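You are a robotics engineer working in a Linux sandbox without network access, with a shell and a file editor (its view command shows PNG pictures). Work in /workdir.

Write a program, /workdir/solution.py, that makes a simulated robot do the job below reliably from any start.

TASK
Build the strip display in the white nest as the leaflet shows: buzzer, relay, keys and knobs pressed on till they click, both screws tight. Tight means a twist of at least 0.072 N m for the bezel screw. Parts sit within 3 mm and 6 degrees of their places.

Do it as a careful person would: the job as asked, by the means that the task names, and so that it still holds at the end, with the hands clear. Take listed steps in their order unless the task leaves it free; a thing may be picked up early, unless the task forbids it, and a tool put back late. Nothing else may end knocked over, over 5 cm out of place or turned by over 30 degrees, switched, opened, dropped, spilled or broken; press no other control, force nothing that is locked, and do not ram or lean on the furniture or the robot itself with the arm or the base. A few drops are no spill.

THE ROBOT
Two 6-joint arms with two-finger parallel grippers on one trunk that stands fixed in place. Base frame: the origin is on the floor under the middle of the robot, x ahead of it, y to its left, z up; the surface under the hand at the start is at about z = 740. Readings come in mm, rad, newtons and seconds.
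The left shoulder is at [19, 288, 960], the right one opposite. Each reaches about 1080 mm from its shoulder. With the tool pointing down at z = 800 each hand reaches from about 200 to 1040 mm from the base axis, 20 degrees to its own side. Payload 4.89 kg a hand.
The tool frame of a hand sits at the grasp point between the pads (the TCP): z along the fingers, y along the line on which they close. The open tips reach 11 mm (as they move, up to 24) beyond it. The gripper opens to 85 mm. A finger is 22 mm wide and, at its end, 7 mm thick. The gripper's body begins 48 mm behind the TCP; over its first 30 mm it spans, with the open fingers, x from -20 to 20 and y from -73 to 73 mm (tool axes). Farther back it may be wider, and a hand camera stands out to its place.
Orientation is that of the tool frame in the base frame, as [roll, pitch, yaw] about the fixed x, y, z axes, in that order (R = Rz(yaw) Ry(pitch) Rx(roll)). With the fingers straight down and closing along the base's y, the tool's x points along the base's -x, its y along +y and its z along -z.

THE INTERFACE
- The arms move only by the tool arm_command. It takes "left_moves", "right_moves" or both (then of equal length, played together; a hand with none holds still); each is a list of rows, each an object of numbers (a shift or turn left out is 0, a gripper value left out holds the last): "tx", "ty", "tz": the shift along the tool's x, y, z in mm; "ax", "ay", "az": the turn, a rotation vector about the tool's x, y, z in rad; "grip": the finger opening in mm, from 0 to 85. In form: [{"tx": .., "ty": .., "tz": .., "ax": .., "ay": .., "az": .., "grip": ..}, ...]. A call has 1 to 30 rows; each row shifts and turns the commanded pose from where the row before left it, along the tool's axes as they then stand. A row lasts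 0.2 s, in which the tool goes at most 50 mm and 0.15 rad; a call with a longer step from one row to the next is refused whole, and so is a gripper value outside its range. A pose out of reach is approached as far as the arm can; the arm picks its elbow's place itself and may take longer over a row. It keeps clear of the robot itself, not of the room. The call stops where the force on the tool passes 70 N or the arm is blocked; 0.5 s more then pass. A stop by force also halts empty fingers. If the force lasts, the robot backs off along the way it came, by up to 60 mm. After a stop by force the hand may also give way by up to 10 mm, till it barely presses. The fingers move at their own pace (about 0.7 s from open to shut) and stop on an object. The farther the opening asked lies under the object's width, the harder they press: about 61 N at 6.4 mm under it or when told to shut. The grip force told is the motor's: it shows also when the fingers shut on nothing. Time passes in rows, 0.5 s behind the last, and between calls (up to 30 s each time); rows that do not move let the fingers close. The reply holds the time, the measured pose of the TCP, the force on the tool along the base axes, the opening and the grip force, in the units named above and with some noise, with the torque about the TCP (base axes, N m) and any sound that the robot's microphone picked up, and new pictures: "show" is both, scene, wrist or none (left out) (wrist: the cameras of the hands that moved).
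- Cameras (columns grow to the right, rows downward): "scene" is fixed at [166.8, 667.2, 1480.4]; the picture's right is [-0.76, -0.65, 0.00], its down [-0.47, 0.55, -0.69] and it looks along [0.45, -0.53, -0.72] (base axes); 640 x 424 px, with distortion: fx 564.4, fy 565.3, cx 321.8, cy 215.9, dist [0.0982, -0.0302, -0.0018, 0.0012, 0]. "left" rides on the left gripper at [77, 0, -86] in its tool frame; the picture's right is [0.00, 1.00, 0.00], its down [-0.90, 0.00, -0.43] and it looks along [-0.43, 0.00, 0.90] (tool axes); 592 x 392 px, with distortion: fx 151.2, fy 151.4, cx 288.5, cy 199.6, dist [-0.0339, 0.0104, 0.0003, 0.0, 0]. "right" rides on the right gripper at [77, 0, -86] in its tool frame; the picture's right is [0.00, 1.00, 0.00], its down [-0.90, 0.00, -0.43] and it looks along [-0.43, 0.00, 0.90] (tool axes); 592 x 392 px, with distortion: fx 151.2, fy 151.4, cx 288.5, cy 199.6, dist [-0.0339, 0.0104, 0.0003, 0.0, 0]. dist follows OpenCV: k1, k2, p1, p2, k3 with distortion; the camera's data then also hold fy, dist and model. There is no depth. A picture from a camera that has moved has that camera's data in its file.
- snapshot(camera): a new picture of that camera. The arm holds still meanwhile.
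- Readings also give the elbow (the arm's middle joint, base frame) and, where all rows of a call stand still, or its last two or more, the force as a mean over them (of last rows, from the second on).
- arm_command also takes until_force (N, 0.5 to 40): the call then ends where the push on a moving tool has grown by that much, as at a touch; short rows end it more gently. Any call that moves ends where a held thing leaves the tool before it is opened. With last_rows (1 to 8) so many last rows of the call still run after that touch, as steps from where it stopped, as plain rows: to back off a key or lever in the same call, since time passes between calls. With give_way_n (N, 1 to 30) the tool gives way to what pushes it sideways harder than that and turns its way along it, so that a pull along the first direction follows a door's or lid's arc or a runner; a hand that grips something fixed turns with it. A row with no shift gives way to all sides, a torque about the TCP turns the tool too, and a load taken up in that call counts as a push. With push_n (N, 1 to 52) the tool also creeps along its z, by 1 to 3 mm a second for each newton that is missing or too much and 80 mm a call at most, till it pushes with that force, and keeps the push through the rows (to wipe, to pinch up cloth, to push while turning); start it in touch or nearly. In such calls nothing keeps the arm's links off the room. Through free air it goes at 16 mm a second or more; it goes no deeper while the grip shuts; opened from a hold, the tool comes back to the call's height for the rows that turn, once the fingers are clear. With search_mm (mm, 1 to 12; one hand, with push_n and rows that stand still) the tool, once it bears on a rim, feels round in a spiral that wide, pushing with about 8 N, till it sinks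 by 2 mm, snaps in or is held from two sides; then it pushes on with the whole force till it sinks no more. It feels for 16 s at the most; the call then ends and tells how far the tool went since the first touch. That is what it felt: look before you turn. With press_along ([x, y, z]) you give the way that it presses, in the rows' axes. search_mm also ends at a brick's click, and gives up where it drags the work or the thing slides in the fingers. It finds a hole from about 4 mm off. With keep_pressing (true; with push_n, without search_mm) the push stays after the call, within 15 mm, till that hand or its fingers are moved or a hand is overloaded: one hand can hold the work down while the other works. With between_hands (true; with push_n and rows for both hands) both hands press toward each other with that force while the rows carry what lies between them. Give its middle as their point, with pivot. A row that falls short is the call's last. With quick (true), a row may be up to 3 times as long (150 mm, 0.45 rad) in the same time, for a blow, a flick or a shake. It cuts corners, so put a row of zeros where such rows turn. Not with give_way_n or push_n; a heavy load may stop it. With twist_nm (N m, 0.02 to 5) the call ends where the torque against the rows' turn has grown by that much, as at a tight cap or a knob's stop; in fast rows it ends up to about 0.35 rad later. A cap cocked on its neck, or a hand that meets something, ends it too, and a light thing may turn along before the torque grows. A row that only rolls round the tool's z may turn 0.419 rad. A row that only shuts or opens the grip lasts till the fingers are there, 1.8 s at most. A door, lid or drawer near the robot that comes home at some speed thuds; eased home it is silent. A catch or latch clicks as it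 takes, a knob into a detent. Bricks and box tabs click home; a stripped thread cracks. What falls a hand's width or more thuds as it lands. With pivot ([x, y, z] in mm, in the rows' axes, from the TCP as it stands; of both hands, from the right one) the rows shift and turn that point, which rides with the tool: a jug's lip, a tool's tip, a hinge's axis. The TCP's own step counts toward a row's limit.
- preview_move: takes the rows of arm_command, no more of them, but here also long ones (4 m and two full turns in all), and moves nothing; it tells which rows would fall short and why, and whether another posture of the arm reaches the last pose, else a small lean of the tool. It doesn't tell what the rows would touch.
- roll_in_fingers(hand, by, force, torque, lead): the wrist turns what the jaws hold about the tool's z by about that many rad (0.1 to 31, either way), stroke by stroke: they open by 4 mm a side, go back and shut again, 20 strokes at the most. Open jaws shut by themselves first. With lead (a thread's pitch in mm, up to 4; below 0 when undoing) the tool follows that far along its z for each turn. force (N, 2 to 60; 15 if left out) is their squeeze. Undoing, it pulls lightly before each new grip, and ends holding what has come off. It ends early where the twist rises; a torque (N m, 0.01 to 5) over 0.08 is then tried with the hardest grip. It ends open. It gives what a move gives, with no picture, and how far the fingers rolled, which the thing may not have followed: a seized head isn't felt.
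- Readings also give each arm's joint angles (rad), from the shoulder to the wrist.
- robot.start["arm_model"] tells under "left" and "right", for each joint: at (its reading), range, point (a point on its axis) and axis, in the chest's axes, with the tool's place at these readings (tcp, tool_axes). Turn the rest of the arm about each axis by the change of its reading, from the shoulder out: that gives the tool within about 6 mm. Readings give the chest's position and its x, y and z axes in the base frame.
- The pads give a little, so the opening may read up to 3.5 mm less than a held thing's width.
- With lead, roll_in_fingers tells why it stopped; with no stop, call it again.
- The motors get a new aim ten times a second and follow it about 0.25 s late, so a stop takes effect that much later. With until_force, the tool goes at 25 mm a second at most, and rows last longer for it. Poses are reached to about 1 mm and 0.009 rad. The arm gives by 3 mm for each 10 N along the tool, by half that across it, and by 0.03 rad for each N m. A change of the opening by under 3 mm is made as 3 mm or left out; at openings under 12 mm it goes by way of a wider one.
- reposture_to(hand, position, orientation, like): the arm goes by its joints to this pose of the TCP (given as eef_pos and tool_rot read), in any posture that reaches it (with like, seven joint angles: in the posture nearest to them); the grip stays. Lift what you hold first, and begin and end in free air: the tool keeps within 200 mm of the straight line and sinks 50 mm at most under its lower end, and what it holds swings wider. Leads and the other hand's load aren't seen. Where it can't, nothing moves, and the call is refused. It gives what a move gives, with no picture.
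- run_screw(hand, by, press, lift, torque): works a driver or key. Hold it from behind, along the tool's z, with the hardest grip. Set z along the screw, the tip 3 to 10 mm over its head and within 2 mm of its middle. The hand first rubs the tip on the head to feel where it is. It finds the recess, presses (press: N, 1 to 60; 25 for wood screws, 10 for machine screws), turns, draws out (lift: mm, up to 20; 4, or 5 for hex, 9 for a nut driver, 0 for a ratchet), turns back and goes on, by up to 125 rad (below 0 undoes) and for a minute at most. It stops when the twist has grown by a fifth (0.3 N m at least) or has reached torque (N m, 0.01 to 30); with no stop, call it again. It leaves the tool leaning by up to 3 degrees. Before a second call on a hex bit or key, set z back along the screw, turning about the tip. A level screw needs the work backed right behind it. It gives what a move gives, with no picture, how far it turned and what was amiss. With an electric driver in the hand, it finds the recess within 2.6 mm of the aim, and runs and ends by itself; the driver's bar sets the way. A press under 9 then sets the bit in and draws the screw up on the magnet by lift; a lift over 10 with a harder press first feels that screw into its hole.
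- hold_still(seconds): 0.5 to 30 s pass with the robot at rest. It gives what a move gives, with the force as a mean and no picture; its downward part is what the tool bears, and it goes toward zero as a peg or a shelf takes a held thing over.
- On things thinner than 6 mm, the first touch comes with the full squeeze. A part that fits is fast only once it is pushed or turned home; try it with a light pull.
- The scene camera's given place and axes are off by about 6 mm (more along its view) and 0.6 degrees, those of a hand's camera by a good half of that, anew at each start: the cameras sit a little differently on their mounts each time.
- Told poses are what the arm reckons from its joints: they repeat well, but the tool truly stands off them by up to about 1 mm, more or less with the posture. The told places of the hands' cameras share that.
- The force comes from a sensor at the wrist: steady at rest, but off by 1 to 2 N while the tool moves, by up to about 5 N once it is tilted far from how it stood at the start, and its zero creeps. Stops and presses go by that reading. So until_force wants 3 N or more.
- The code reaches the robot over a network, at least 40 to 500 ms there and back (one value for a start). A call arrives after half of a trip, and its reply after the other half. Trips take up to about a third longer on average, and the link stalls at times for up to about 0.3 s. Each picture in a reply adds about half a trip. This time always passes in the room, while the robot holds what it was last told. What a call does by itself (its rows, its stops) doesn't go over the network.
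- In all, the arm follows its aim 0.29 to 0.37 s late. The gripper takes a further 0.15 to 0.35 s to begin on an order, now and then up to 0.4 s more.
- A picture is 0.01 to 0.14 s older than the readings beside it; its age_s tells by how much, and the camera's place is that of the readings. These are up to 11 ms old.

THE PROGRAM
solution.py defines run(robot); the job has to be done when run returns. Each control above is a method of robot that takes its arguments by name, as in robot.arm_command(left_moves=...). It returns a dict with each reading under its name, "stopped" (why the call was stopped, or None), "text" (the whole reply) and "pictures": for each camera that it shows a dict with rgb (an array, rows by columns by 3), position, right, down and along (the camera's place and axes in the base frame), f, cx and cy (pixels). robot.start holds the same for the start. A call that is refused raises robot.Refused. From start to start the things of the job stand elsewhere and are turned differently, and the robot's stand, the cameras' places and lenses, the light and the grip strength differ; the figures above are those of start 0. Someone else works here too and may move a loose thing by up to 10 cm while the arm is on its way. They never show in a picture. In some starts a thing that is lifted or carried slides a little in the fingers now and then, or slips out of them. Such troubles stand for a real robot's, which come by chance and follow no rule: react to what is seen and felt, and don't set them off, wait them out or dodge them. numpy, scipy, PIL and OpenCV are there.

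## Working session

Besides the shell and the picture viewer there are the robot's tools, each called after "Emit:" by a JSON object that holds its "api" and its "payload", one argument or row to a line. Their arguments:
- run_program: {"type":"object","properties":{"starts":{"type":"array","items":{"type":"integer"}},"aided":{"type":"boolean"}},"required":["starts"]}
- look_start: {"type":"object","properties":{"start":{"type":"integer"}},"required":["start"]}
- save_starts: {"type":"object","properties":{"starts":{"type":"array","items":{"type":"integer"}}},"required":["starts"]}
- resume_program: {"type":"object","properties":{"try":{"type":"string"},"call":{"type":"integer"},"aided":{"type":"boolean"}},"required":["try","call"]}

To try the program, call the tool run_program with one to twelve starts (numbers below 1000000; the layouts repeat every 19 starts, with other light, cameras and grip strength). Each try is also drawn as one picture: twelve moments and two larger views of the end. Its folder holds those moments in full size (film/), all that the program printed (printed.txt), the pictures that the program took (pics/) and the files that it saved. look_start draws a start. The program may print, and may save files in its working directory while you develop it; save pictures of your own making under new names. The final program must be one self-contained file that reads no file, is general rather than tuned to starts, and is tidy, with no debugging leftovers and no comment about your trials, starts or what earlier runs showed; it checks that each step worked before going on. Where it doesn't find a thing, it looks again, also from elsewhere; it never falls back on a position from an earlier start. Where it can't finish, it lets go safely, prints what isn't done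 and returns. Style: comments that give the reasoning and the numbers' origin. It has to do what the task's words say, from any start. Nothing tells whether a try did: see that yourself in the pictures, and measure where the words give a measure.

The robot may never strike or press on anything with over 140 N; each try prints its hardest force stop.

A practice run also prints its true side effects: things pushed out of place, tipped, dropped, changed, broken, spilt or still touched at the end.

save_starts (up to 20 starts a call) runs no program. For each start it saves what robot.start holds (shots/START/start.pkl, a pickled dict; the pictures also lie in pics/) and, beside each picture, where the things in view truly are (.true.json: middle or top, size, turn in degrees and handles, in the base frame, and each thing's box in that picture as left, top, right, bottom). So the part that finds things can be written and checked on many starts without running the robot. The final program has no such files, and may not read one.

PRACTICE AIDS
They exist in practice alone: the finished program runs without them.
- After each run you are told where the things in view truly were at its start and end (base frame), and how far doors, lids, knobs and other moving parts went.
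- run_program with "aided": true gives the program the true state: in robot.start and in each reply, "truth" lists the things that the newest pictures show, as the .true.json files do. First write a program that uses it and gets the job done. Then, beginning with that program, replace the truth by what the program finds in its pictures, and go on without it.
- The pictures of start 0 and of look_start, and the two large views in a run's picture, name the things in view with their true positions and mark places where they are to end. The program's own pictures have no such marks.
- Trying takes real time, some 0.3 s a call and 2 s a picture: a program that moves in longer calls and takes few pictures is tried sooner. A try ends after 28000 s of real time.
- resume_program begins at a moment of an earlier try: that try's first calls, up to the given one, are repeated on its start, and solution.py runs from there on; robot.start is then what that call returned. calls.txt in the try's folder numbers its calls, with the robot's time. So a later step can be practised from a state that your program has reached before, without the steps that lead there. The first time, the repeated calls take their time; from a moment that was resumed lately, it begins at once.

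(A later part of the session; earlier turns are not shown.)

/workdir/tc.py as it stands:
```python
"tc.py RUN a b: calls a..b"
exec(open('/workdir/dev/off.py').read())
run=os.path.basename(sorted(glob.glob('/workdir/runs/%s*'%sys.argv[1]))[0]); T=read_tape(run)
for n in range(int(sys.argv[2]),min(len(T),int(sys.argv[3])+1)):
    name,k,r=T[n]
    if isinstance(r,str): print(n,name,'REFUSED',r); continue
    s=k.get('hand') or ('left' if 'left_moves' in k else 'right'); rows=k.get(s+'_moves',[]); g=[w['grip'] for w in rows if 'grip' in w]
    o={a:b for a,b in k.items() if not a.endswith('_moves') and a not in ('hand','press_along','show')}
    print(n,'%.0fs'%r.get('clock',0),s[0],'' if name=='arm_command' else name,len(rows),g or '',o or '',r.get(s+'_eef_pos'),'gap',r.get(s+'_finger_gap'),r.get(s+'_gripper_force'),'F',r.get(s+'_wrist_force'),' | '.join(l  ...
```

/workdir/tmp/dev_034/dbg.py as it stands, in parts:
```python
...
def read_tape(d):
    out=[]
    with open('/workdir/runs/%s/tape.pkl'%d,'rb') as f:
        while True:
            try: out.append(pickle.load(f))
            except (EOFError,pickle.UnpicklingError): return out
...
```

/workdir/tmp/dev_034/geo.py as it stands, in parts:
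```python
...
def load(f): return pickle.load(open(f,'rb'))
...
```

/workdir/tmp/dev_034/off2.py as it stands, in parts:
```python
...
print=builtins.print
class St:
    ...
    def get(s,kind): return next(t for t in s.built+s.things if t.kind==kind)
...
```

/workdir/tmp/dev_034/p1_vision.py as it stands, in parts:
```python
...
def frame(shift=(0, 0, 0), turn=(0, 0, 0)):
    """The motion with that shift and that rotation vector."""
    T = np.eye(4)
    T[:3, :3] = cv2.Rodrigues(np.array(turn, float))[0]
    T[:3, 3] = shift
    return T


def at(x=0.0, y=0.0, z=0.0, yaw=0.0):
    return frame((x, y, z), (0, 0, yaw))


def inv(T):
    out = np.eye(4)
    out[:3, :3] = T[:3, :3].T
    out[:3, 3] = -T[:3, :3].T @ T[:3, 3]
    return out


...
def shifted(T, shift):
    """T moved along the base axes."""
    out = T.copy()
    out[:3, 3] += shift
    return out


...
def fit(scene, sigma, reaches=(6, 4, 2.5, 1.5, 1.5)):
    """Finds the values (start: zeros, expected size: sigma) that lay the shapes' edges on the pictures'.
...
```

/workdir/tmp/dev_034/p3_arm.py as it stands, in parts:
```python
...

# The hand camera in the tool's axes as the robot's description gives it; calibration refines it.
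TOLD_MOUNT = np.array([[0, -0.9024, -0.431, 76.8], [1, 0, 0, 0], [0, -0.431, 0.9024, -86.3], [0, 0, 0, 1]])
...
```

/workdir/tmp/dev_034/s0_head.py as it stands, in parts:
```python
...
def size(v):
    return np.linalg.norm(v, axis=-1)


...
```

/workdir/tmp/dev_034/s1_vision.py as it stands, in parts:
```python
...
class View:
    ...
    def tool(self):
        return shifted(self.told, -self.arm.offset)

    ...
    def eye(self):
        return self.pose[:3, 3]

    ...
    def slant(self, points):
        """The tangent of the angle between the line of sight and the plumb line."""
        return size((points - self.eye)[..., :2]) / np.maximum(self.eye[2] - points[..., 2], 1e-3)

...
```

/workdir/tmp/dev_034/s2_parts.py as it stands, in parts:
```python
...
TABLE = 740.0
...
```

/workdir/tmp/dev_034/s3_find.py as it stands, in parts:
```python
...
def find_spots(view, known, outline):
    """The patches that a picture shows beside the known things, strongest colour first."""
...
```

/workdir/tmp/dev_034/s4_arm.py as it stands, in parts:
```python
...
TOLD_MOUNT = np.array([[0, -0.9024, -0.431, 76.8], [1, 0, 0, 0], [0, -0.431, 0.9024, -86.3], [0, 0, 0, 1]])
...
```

View /workdir/tmp/o.png

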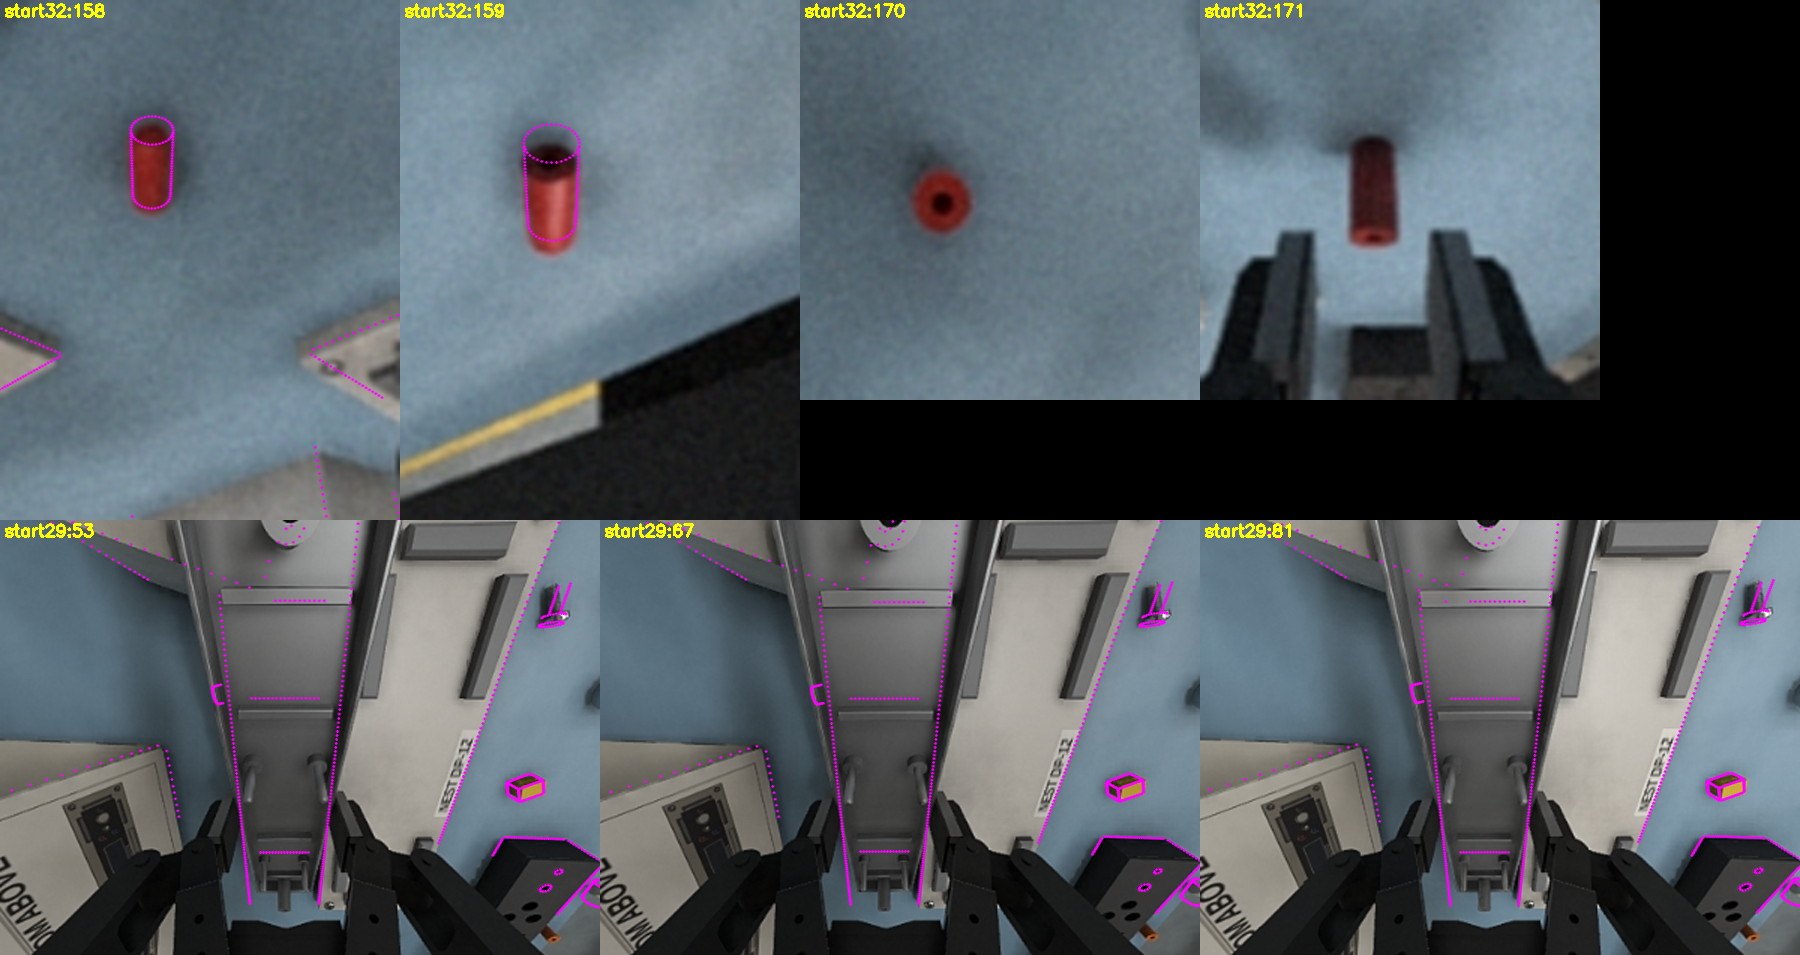

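```bash
cd /workdir && grep -H calibration runs/03[2-4]_start*/log.txt | sed -e 's/runs.//; s/.log.txt//; s/calibration//; s/  */ /g' -e 's/\(\.[0-9][0-9]\)[0-9]*/\1/g'; python3 tc.py 034_start32 14 32 100; grep -n "^#1[01][0-9] " runs/034_start32/log.txt | grep work
```

```text
032_start1:#22 right [ 0.48 -0.85 -8.3 ] [0.54 2.64 1.98] [-1.07 2.1 -0.03] 0.29 0.99 5
032_start1:#31 left [-2.26 2.28 -2.13] [-3.35 7.5 3.9 ] [-0.74 -0.73 0. ] -0.30 0.99 5
032_start13:#22 right [-0.59 3.48 2.18] [6.76 2.05 1.48] [ 1.5 0.23 -0. ] 0.5 0.99 5
032_start13:#31 left [ 1.06 -1.37 -6.01] [ 0.1 -3.14 6.47] [ 0.51 -0.27 0. ] 0.39 0.99 5
032_start2:#22 right [-2.17 1.21 -3.66] [-0.49 -4.77 -2.89] [-0.59 -0.51 0. ] 0.10 0.99 5
032_start2:#31 left [-2.46 -0.01 -1.11] [ 2.68 5.63 -1.21] [0.35 0.06 0. ] 0.69 0.99 5
032_start6:#22 right [-1.11 -1.11 -0.98] [-4.47 -0.66 -2.07] [ 0.31 -2.22 -0. ] 0.19 0.99 5
032_start6:#31 left [-1.58 1.24 -2.17] [-1.57 0.89 -0.99] [-0.7 0.1 -0. ] -0.20 0.99 5
033_start0:#22 right [-0.15 -1.5 -1.9 ] [ 5.64 -3.47 -4.3 ] [-1.78 -0.66 -0.02] 0.19 0.99 5
033_start0:#31 left [ 1.88 -0.02 -3.77] [-4.91 1.4 -7.48] [0.17 0.39 0. ] -1.0 0.99 5
034_start21:#22 right [0.55 2.22 0.99] [3.86 2.27 0.76] [-1.41 0.74 0. ] 0.29 0.99 5
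034_start21:#31 left [-2.39 -0.54 -7.66] [-0.49 9.03 -0.99] [ 0.13 -0.31 0. ] -0.80 0.99 5
034_start22:#22 right [ 2.86 3.19 -2.3 ] [-6.27 -5.37 -3.42] [4.28 0.49 0. ] 0.39 0.99 5
034_start22:#31 left [0.75 1.11 7.65] [ 5.03 -4.74 -3.6 ] [-0.3 -0.83 0. ] 0.5 0.99 5
034_start23:#22 right [-0.68 1. -5.42] [ 1.93 -2.34 -3.12] [ 2.23 -1.1 -0.03] 0.0 0.99 5
034_start23:#31 left [0.61 1.24 7.63] [-7.11 -1.23 -3.37] [ 0.67 -0.75 -0. ] 0.79 0.99 5
034_start24:#22 right [ 0.55 -0.31 1.7 ] [-0.34 -5.35 3.4 ] [ 0.74 -0.47 0. ] 0.60 0.99 5
034_start24:#31 left [-2.17 1.16 -4.47] [-0.27 2.97 -4.97] [-0.54 -1.4 -0. ] 0.69 0.99 5
034_start26:#22 right [-0.57 -0.24 -9.1 ] [ 0.28 -6.04 3.11] [-5.5 -0.75 -0.02] 0.19 0.99 5
034_start26:#31 left [-0.26 0.69 -1.22] [ 2.2 -1.89 1.14] [0.67 0.24 0. ] 0.39 0.99 5
034_start28:#22 right [-1.82 0.15 1.86] [-2.84 -4.49 0.9 ] [ 2.67 -3.35 -0. ] 0.60 0.99 5
034_start28:#31 left [-1.5 3.07 5.26] [ 3.86 -5.13 1.58] [-0.09 -0.38 -0. ] 0.5 0.99 5
034_start29:#22 right [-0.49 -0.56 -7.52] [-2.89 3.87 3.14] [-2.59 -0.16 -0. ] 0.5 0.99 5
034_start29:#31 left [-0.88 -1.36 -1.66] [ 4.77 -1.01 1.86] [-0.39 0.09 0. ] 0.39 0.99 5
034_start32:#22 right [-4.66 1.25 2.97] [-6.16 5.65 3.37] [ 2.35 -0.75 0. ] -0.10 0.74 5
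034_start32:#31 left [-2.35 2.15 -6.87] [-1.22 -8.83 -5.06] [-1.93 -5.23 0. ] 0.39 0.99 5
14 33s r  7   [329.2, -699.9, 1100.3] gap 85.1 0.0 F [0.3, -0.2, 0.1] 
15 48s l  1   [329.9, 699.6, 1099.5] gap 85.1 0.1 F [0.8, -0.7, -0.2] 
16 53s r  21   [492.6, 103.5, 802.7] gap 85.1 0.0 F [-0.2, -0.6, 0.1] 
17 55s r  5   [494.8, -74.4, 804.2] gap 85.1 0.1 F [0.1, 0.1, -0.1] 
18 58s r  11   [452.0, -91.2, 803.6] gap 85.1 0.0 F [0.2, -0.3, -0.2] 
19 60s r  8   [492.1, -12.0, 868.6] gap 85.1 0.1 F [-0.5, -0.8, -0.4] 
20 64s r  13   [452.8, 103.9, 803.6] gap 85.1 0.0 F [-0.3, -0.9, -0.1] 
21 67s r  12 [0.0]  [433.9, 5.8, 783.7] gap 0.0 44.1 F [-0.2, -0.5, 0.0] 
22 70s r  12  {'until_force': 5} [434.1, 6.0, 775.5] gap 0.0 44.0 F [-0.2, -0.1, 1.1] stopped in row 10 (right hand): the force on the tool changed by as much as was asked; the commanded
23 71s r  1   [434.6, 5.7, 805.6] gap 0.0 44.5 F [0.1, -0.3, -0.9] 
24 75s r  18   [328.8, -699.4, 1100.7] gap 0.0 43.9 F [0.4, 0.3, -0.1] 
25 80s l  17   [493.1, 67.4, 803.6] gap 85.1 0.1 F [0.2, -0.9, 0.1] 
26 81s l  5   [493.0, -92.7, 803.3] gap 85.1 0.0 F [0.7, -0.4, -0.2] 
27 84s l  8   [454.5, -92.0, 803.4] gap 85.1 0.2 F [0.8, -0.4, 0.2] 
28 86s l  8   [494.0, -12.3, 868.5] gap 85.1 0.0 F [0.9, -0.9, -0.2] 
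29 90s l  13   [454.1, 102.4, 803.9] gap 85.1 0.0 F [1.1, -1.2, 0.1] 
30 93s l  12 [0.0]  [436.4, 4.8, 783.1] gap 0.0 46.1 F [1.0, -0.8, 0.4] 
31 95s l  12  {'until_force': 5} [436.6, 4.7, 776.0] gap 0.0 45.9 F [0.9, -0.6, 0.7] stopped in row 9 (left hand): the force on the tool changed by as much as was asked; the commanded p
32 96s l  1   [436.6, 5.0, 805.7] gap 0.0 45.7 F [0.8, -0.5, -0.1] 
97:#112   work [-0.61 -1.71 -1.68] 2.8 0.55 691
```

```bash
cd /workdir && cat > tmp/a4.py <<'E'
exec(open('/workdir/dev/off2.py').read())
def pose(r,s): return frame(r[s+'_eef_pos'],Rotation.from_euler('xyz',r[s+'_tool_rot']).as_rotvec())
for run in sys.argv[1:]:
    T=read_tape(run)
    for n,e in enumerate(T):
        if e[0]=='arm_command' and e[1].get('push_n',0)>25:
            s='left' if 'left_moves' in e[1] else 'right'; out=[]
            for k in range(n,n+4):
                if s+'_moves' not in T[k][1]: break
                P=pose(T[k-1][2],s)
                for r in T[k][1][s+'_moves']: P=P@frame([r[x] for x in ('tx','ty','tz')],[r[x] for x in ('ax','ay','az')])
                Q=pose(T[k][2],s); out.append('%s%s F%.0f'%('S' if T[k][2]['stopped'] else '',(Q-P)[:3,3].round(1),T[k][2][s+'_wrist_force'][2]))
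            print(run[4:],n,round(e[1]['push_n']),' | '.join(out))
E
python3 tmp/a4.py 034_start26 034_start32 034_start21 034_start28| sed 's/  */ /g'; python3 - <<'E'
exec(open('/workdir/dev/off2.py').read())
T=read_tape('034_start26'); print(T[90][2]['stopped']); print(T[89][2]['text'][-300:])
E
```

```text
start26 68 29 [-0.1 0.5 -3. ] F25 | S[-0.5 0.8 -5.9] F-0 | [-1.2 0. -0.2] F0 | [-0. 0.5 0.5] F-0
start26 82 28 [-0.1 0.1 -0.5] F28 | S[-1.2 1.1 -6.2] F2 | [-0.2 1. 0.4] F-0 | [ 0.1 -0.3 -0.2] F1
start26 87 30 [ 0. 0. -0.5] F30 | S[ 0.1 -0.1 -5.5] F2 | [-0.3 0.4 -1.6] F51 | S[ 0.7 -0.2 -5.6] F5
start26 89 50 [-0.3 0.4 -1.6] F51 | S[ 0.7 -0.2 -5.6] F5 | [ -2.1 1.6 -16. ] F3 | [-1.4 1.5 -6.7] F-0
start26 382 44 [-0.4 -0.6 -5.3] F37 | S[ 0.1 -0.2 -6.3] F0 | [-0.1 0. -0.1] F0 | [0.1 0.3 0.3] F0
start26 396 44 [-0.6 -0.4 -4.7] F36 | S[-0.3 -0.2 -6.2] F0 | [0. 0. 0.] F-0 | [ 0.1 0.3 -0.1] F0
start32 77 31 [-0.3 0.3 -3.9] F28 | S[-1.2 0.9 -5.8] F1 | [-0.4 1.2 -0.2] F0 | [ 0.1 -0.1 0.6] F-1
start32 100 33 [ 0. -0.2 -0.8] F32 | S[-0.9 0.7 -5.9] F1 | [-0.8 1.2 0.2] F-0 | [-0.1 0.3 -0.4] F0
start32 105 30 [ 0.3 0.1 -0.7] F31 | S[-1.2 0.8 -5.4] F0 | [-0.1 0.2 -1.7] F50 | S[ 0.3 -0.1 -5.5] F4
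start32 107 50 [-0.1 0.2 -1.7] F50 | S[ 0.3 -0.1 -5.5] F4 | [ -2.7 2.9 -15.1] F-1 | [-1.8 0.4 -4.6] F-1
start21 68 38 [-0.5 0. -1.5] F38 | S[-0.5 0.1 -6. ] F2 | [0. 0. 0.] F0 | [ 0.5 0.1 -0. ] F-0
start21 87 30 [-0.3 -0.1 -1.6] F31 | S[ 0.1 -0. -5.6] F2 | [-0.4 0.2 -0.8] F-1 | [0.3 0. 0. ] F-0
start21 407 37 [-0.2 0. -2.8] F35 | S[-0.1 -0.1 -6.2] F2 | [0. 0. 0.] F0 | [-0.1 -0.1 -0.4] F0
start21 421 37 [-0.4 -0.1 -1.6] F36 | S[-0.1 0.1 -5.9] F2 | [ 0. -0.1 0. ] F0 | [ 0.2 -0.1 -0.3] F1
start28 68 33 [-0.1 0.6 -1.4] F31 | S[ 0. 0.1 -6. ] F0 | [0. 0. 0.] F0 | [ 0.5 -0.1 -0.1] F-0
start28 82 26 [-0.1 0. -0.2] F26 | S[-0.7 0.7 -5.3] F0 | [-0.6 0.9 -0.3] F-1 | [-0.5 0.4 -0.1] F0
start28 87 30 [-0.5 0.3 -0.5] F30 | S[-0.7 0.9 -5.4] F2 | [-1.4 0.6 -1.8] F50 | S[-0.1 0.5 -5.3] F3
start28 89 50 [-1.4 0.6 -1.8] F50 | S[-0.1 0.5 -5.3] F3 | [ 0.4 -0.7 -1. ] F-1 | [ 0.2 -0.1 -0.3] F-0
start28 117 31 [-0.9 -0.2 -1.4] F32 | S[-0.8 -0.4 -5.9] F0 | [-1.5 -0.9 -0.1] F0 | [ 0.1 0.2 -0.8] F-0
start28 144 31 [-0.6 -0.2 -1.2] F30 | S[ 0. -0.1 -6. ] F0 | [-2.5 -1.7 0. ] F-0 | [-0.4 0.7 -0.5] F0
start28 181 31 [-0.7 -0.3 -1.3] F30 | S[-0.3 0.1 -6. ] F-0 | [-1.4 -1.1 0.1] F-0 | [-0.2 0.2 -0.3] F-0
start28 436 30 [ 0.2 -0.1 -1.8] F29 | S[-0.2 0. -5.7] F0 | [-2.6 -0.3 -0.2] F-0 | [ 0.1 -0.2 -0.2] F-1
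stopped in row 1 (left hand): the force on the tool changed by as much as was asked; the commanded pose now lies on the row's line, as far along as the tool got
48.8
right_joint angles: [-1.161, -0.304, 0.0, 1.934, 1.627, 1.571, -1.155]
right_elbow: [16.1, -300.9, 1366.0]
left joints allow a turn about the tool's z of: [1.92, -4.014]
chest position: [-0.7, -0.1, 960.1]
chest axes: [[1.0, 0.0, 0.0009], [0.0, 1.0, -0.0001], [-0.0009, 0.0001, 1.0]]
heard: snap
```

```bash
cd /workdir && cat > tmp/a5.py <<'E'
exec(open('/workdir/dev/off2.py').read())
VERB=False
def truth(lay):
    out=[]
    for g in glob.glob('/workdir/shots/%d/pics/*.true.json'%lay):
        d=json.load(open(g))
        for t in (d if isinstance(d,list) else next(v for v in d.values() if isinstance(v,list))):
            out.append((t['name'],np.array(t.get('centre',t.get('top',[0,0,0])))))
    return out
rows=[]
for run in sys.argv[2:]:
    tr=truth(int(run.split('start')[1])%19); s=St(run,40)
    for n in sorted(s.views):
        if n<33: continue
        s=St(run,n); v=s.view
        if s.load or v.eye[2]<TABLE+130 or v.tool[2,2]>-.8: continue
        for sp in find_spots(v,s.large+s.built,s.outline):
            if sp.kind is None or v.slant(np.r_[sp.place,TABLE])>=1.1 or size(sp.place)>=900: continue
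            d,name=min((size(m[:2]-sp.place),k) for k,m in tr)
            rows.append((run,n,sp.kind,name if d<14 else None,sp.place,sp.length,sp.width,sp.tint,sp.cut,size(v.eye-np.r_[sp.place,TABLE])))
    St.cache.clear()
pickle.dump(rows,open(sys.argv[1],'wb'))
E
(python3 tmp/a5.py tmp/sp1.pkl 034_start21 034_start22 034_start23 034_start24 032_start1 &  python3 tmp/a5.py tmp/sp2.pkl 034_start26 034_start28 032_start6 032_start13 033_start0; wait) 2>&1 | tail -3; cat > tmp/a6.py <<'E'
import pickle,numpy as np,collections
np.set_printoptions(precision=2,suppress=True,linewidth=170)
R=pickle.load(open('/workdir/tmp/sp1.pkl','rb'))+pickle.load(open('/workdir/tmp/sp2.pkl','rb'))
print(sorted(collections.Counter((r[2],r[3]) for r in R).items(),key=lambda x:(x[0][0],-x[1])))
for name in ('bezel screw',None):
    X=np.array([(r[5],r[6],*r[7],r[8],r[9]) for r in R if r[2]=='screw' and r[3]==name]); print(name,len(X)); print(np.percentile(X,[2,10,25,50,75,90,98],axis=0))
E
python3 tmp/a6.py
```

```text
[(('blue key', 'blue key cap'), 69), (('blue key', None), 35), (('buzzer', 'round buzzer'), 24), (('buzzer', None), 13), (('buzzer', 'silver knob'), 3), (('buzzer', 'bezel screw'), 3), (('knob', None), 183), (('knob', 'silver knob'), 125), (('red key', 'red key cap'), 27), (('red key', None), 24), (('red key', 'yellow relay'), 2), (('relay', 'yellow relay'), 48), (('relay', None), 2), (('screw', 'bezel screw'), 370), (('screw', None), 81), (('screw', 'silver knob'), 18), (('screw', 'white key cap'), 3), (('screw', 'orange spacer'), 3), (('screw', 'yellow relay'), 1), (('screw', 'blue key cap'), 1), (('spacer', 'orange spacer'), 493), (('spacer', None), 2), (('white key', 'white key cap'), 96), (('white key', None), 49), (('white key', 'silver knob'), 11), (('white key', 'blue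 key cap'), 2)]
bezel screw 370
[[  6.39   3.07  -0.77   0.08  -0.04   0.   140.63]
 [  9.3    3.88  -0.54   0.12  -0.03   0.   145.77]
 [ 13.65   5.13  -0.39   0.16  -0.03   0.   161.53]
 [ 17.31   5.53  -0.25   0.2   -0.03   0.   194.51]
 [ 19.39   6.35  -0.14   0.23  -0.02   0.   223.94]
 [ 21.51   7.09  -0.04   0.25  -0.02   0.   240.46]
 [ 24.27   7.5    0.05   0.27  -0.01   0.33 255.89]]
None 81
[[  7.3    2.16  -1.38   0.05  -0.04   0.   140.74]
 [  8.04   2.35  -1.2    0.06  -0.04   0.   141.51]
 [  8.49   2.54  -1.11   0.09  -0.03   0.   165.2 ]
 [ 15.63   4.8   -0.09   0.17  -0.02   0.42 177.43]
 [ 20.06   7.38   0.21   0.22  -0.01   0.55 196.94]
 [ 22.64  10.98   0.56   0.24  -0.     0.59 221.68]
 [ 27.23  16.39   0.6    0.26   0.01   0.64 256.06]]
```

```bash
cd /workdir && cat > tmp/a7.py <<'E'
exec(open('/workdir/dev/off2.py').read())
for run in sys.argv[1:]:
    s=St(run,16); nest=s.built[0]; a=s.arms['right']; a.mount=TOLD_MOUNT.copy(); low=a.offset[2]; a.offset=np.zeros(3)
    views=[s.views[n] for n in sorted(s.views) if 15<n<23 and s.views[n].arm is a]
    for z0 in (0,-7,7):
        M=TOLD_MOUNT@frame((0,0,z0))
        def scene(values):
            mount, pose = M @ frame(values[:3], values[3:6]), shifted(nest.pose, (*values[6:8], low))
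            return [(view, nest.shape, inv(view.tool @ mount) @ pose @ at(yaw=values[8]), [(view.hand, inv(mount))]) for view in views]
        for reaches in ((10,7,4,2.5,1.5,1.5),(12,12,8,8,5,3,2,1.5)):
            t=time.time(); f=fit(scene,[4,4,4,.01,.01,.01,10,10,.05],reaches); print(run,z0,len(reaches),f.values[:3]+(0,0,z0),f.values[6:],round(f.share,2),round(time.time()-t,1))
E
python3 tmp/a7.py 034_start32 034_start26
```

```text
034_start32 0 6 [-4.36  1.42  3.22] [ 2.36 -1.02  0.  ] 0.73 0.1
034_start32 0 8 [-3.   -0.19  8.68] [ 0.13 -6.44  0.  ] 1.0 0.2
034_start32 -7 6 [-2.62  2.87 -5.1 ] [-0.16  0.73  0.01] 0.69 0.1
034_start32 -7 8 [-3.82  1.8  -4.72] [-0.57  0.31  0.01] 0.66 0.2
034_start32 7 6 [-3.   -0.19  8.68] [ 0.13 -6.44  0.  ] 1.0 0.1
034_start32 7 8 [-3.   -0.19  8.68] [ 0.13 -6.44  0.  ] 1.0 0.2
034_start26 0 6 [-0.57 -0.24 -9.1 ] [-5.5  -0.75 -0.02] 0.99 0.1
034_start26 0 8 [-0.57 -0.24 -9.1 ] [-5.49 -0.75 -0.02] 0.99 0.2
034_start26 -7 6 [-0.57 -0.24 -9.1 ] [-5.5  -0.75 -0.02] 0.99 0.2
034_start26 -7 8 [-0.57 -0.24 -9.1 ] [-5.5  -0.75 -0.02] 1.0 0.2
034_start26 7 6 [-0.57 -0.24 -9.1 ] [-5.49 -0.75 -0.02] 0.99 0.1
034_start26 7 8 [-0.57 -0.24 -9.09] [-5.49 -0.75 -0.02] 0.99 0.2
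```

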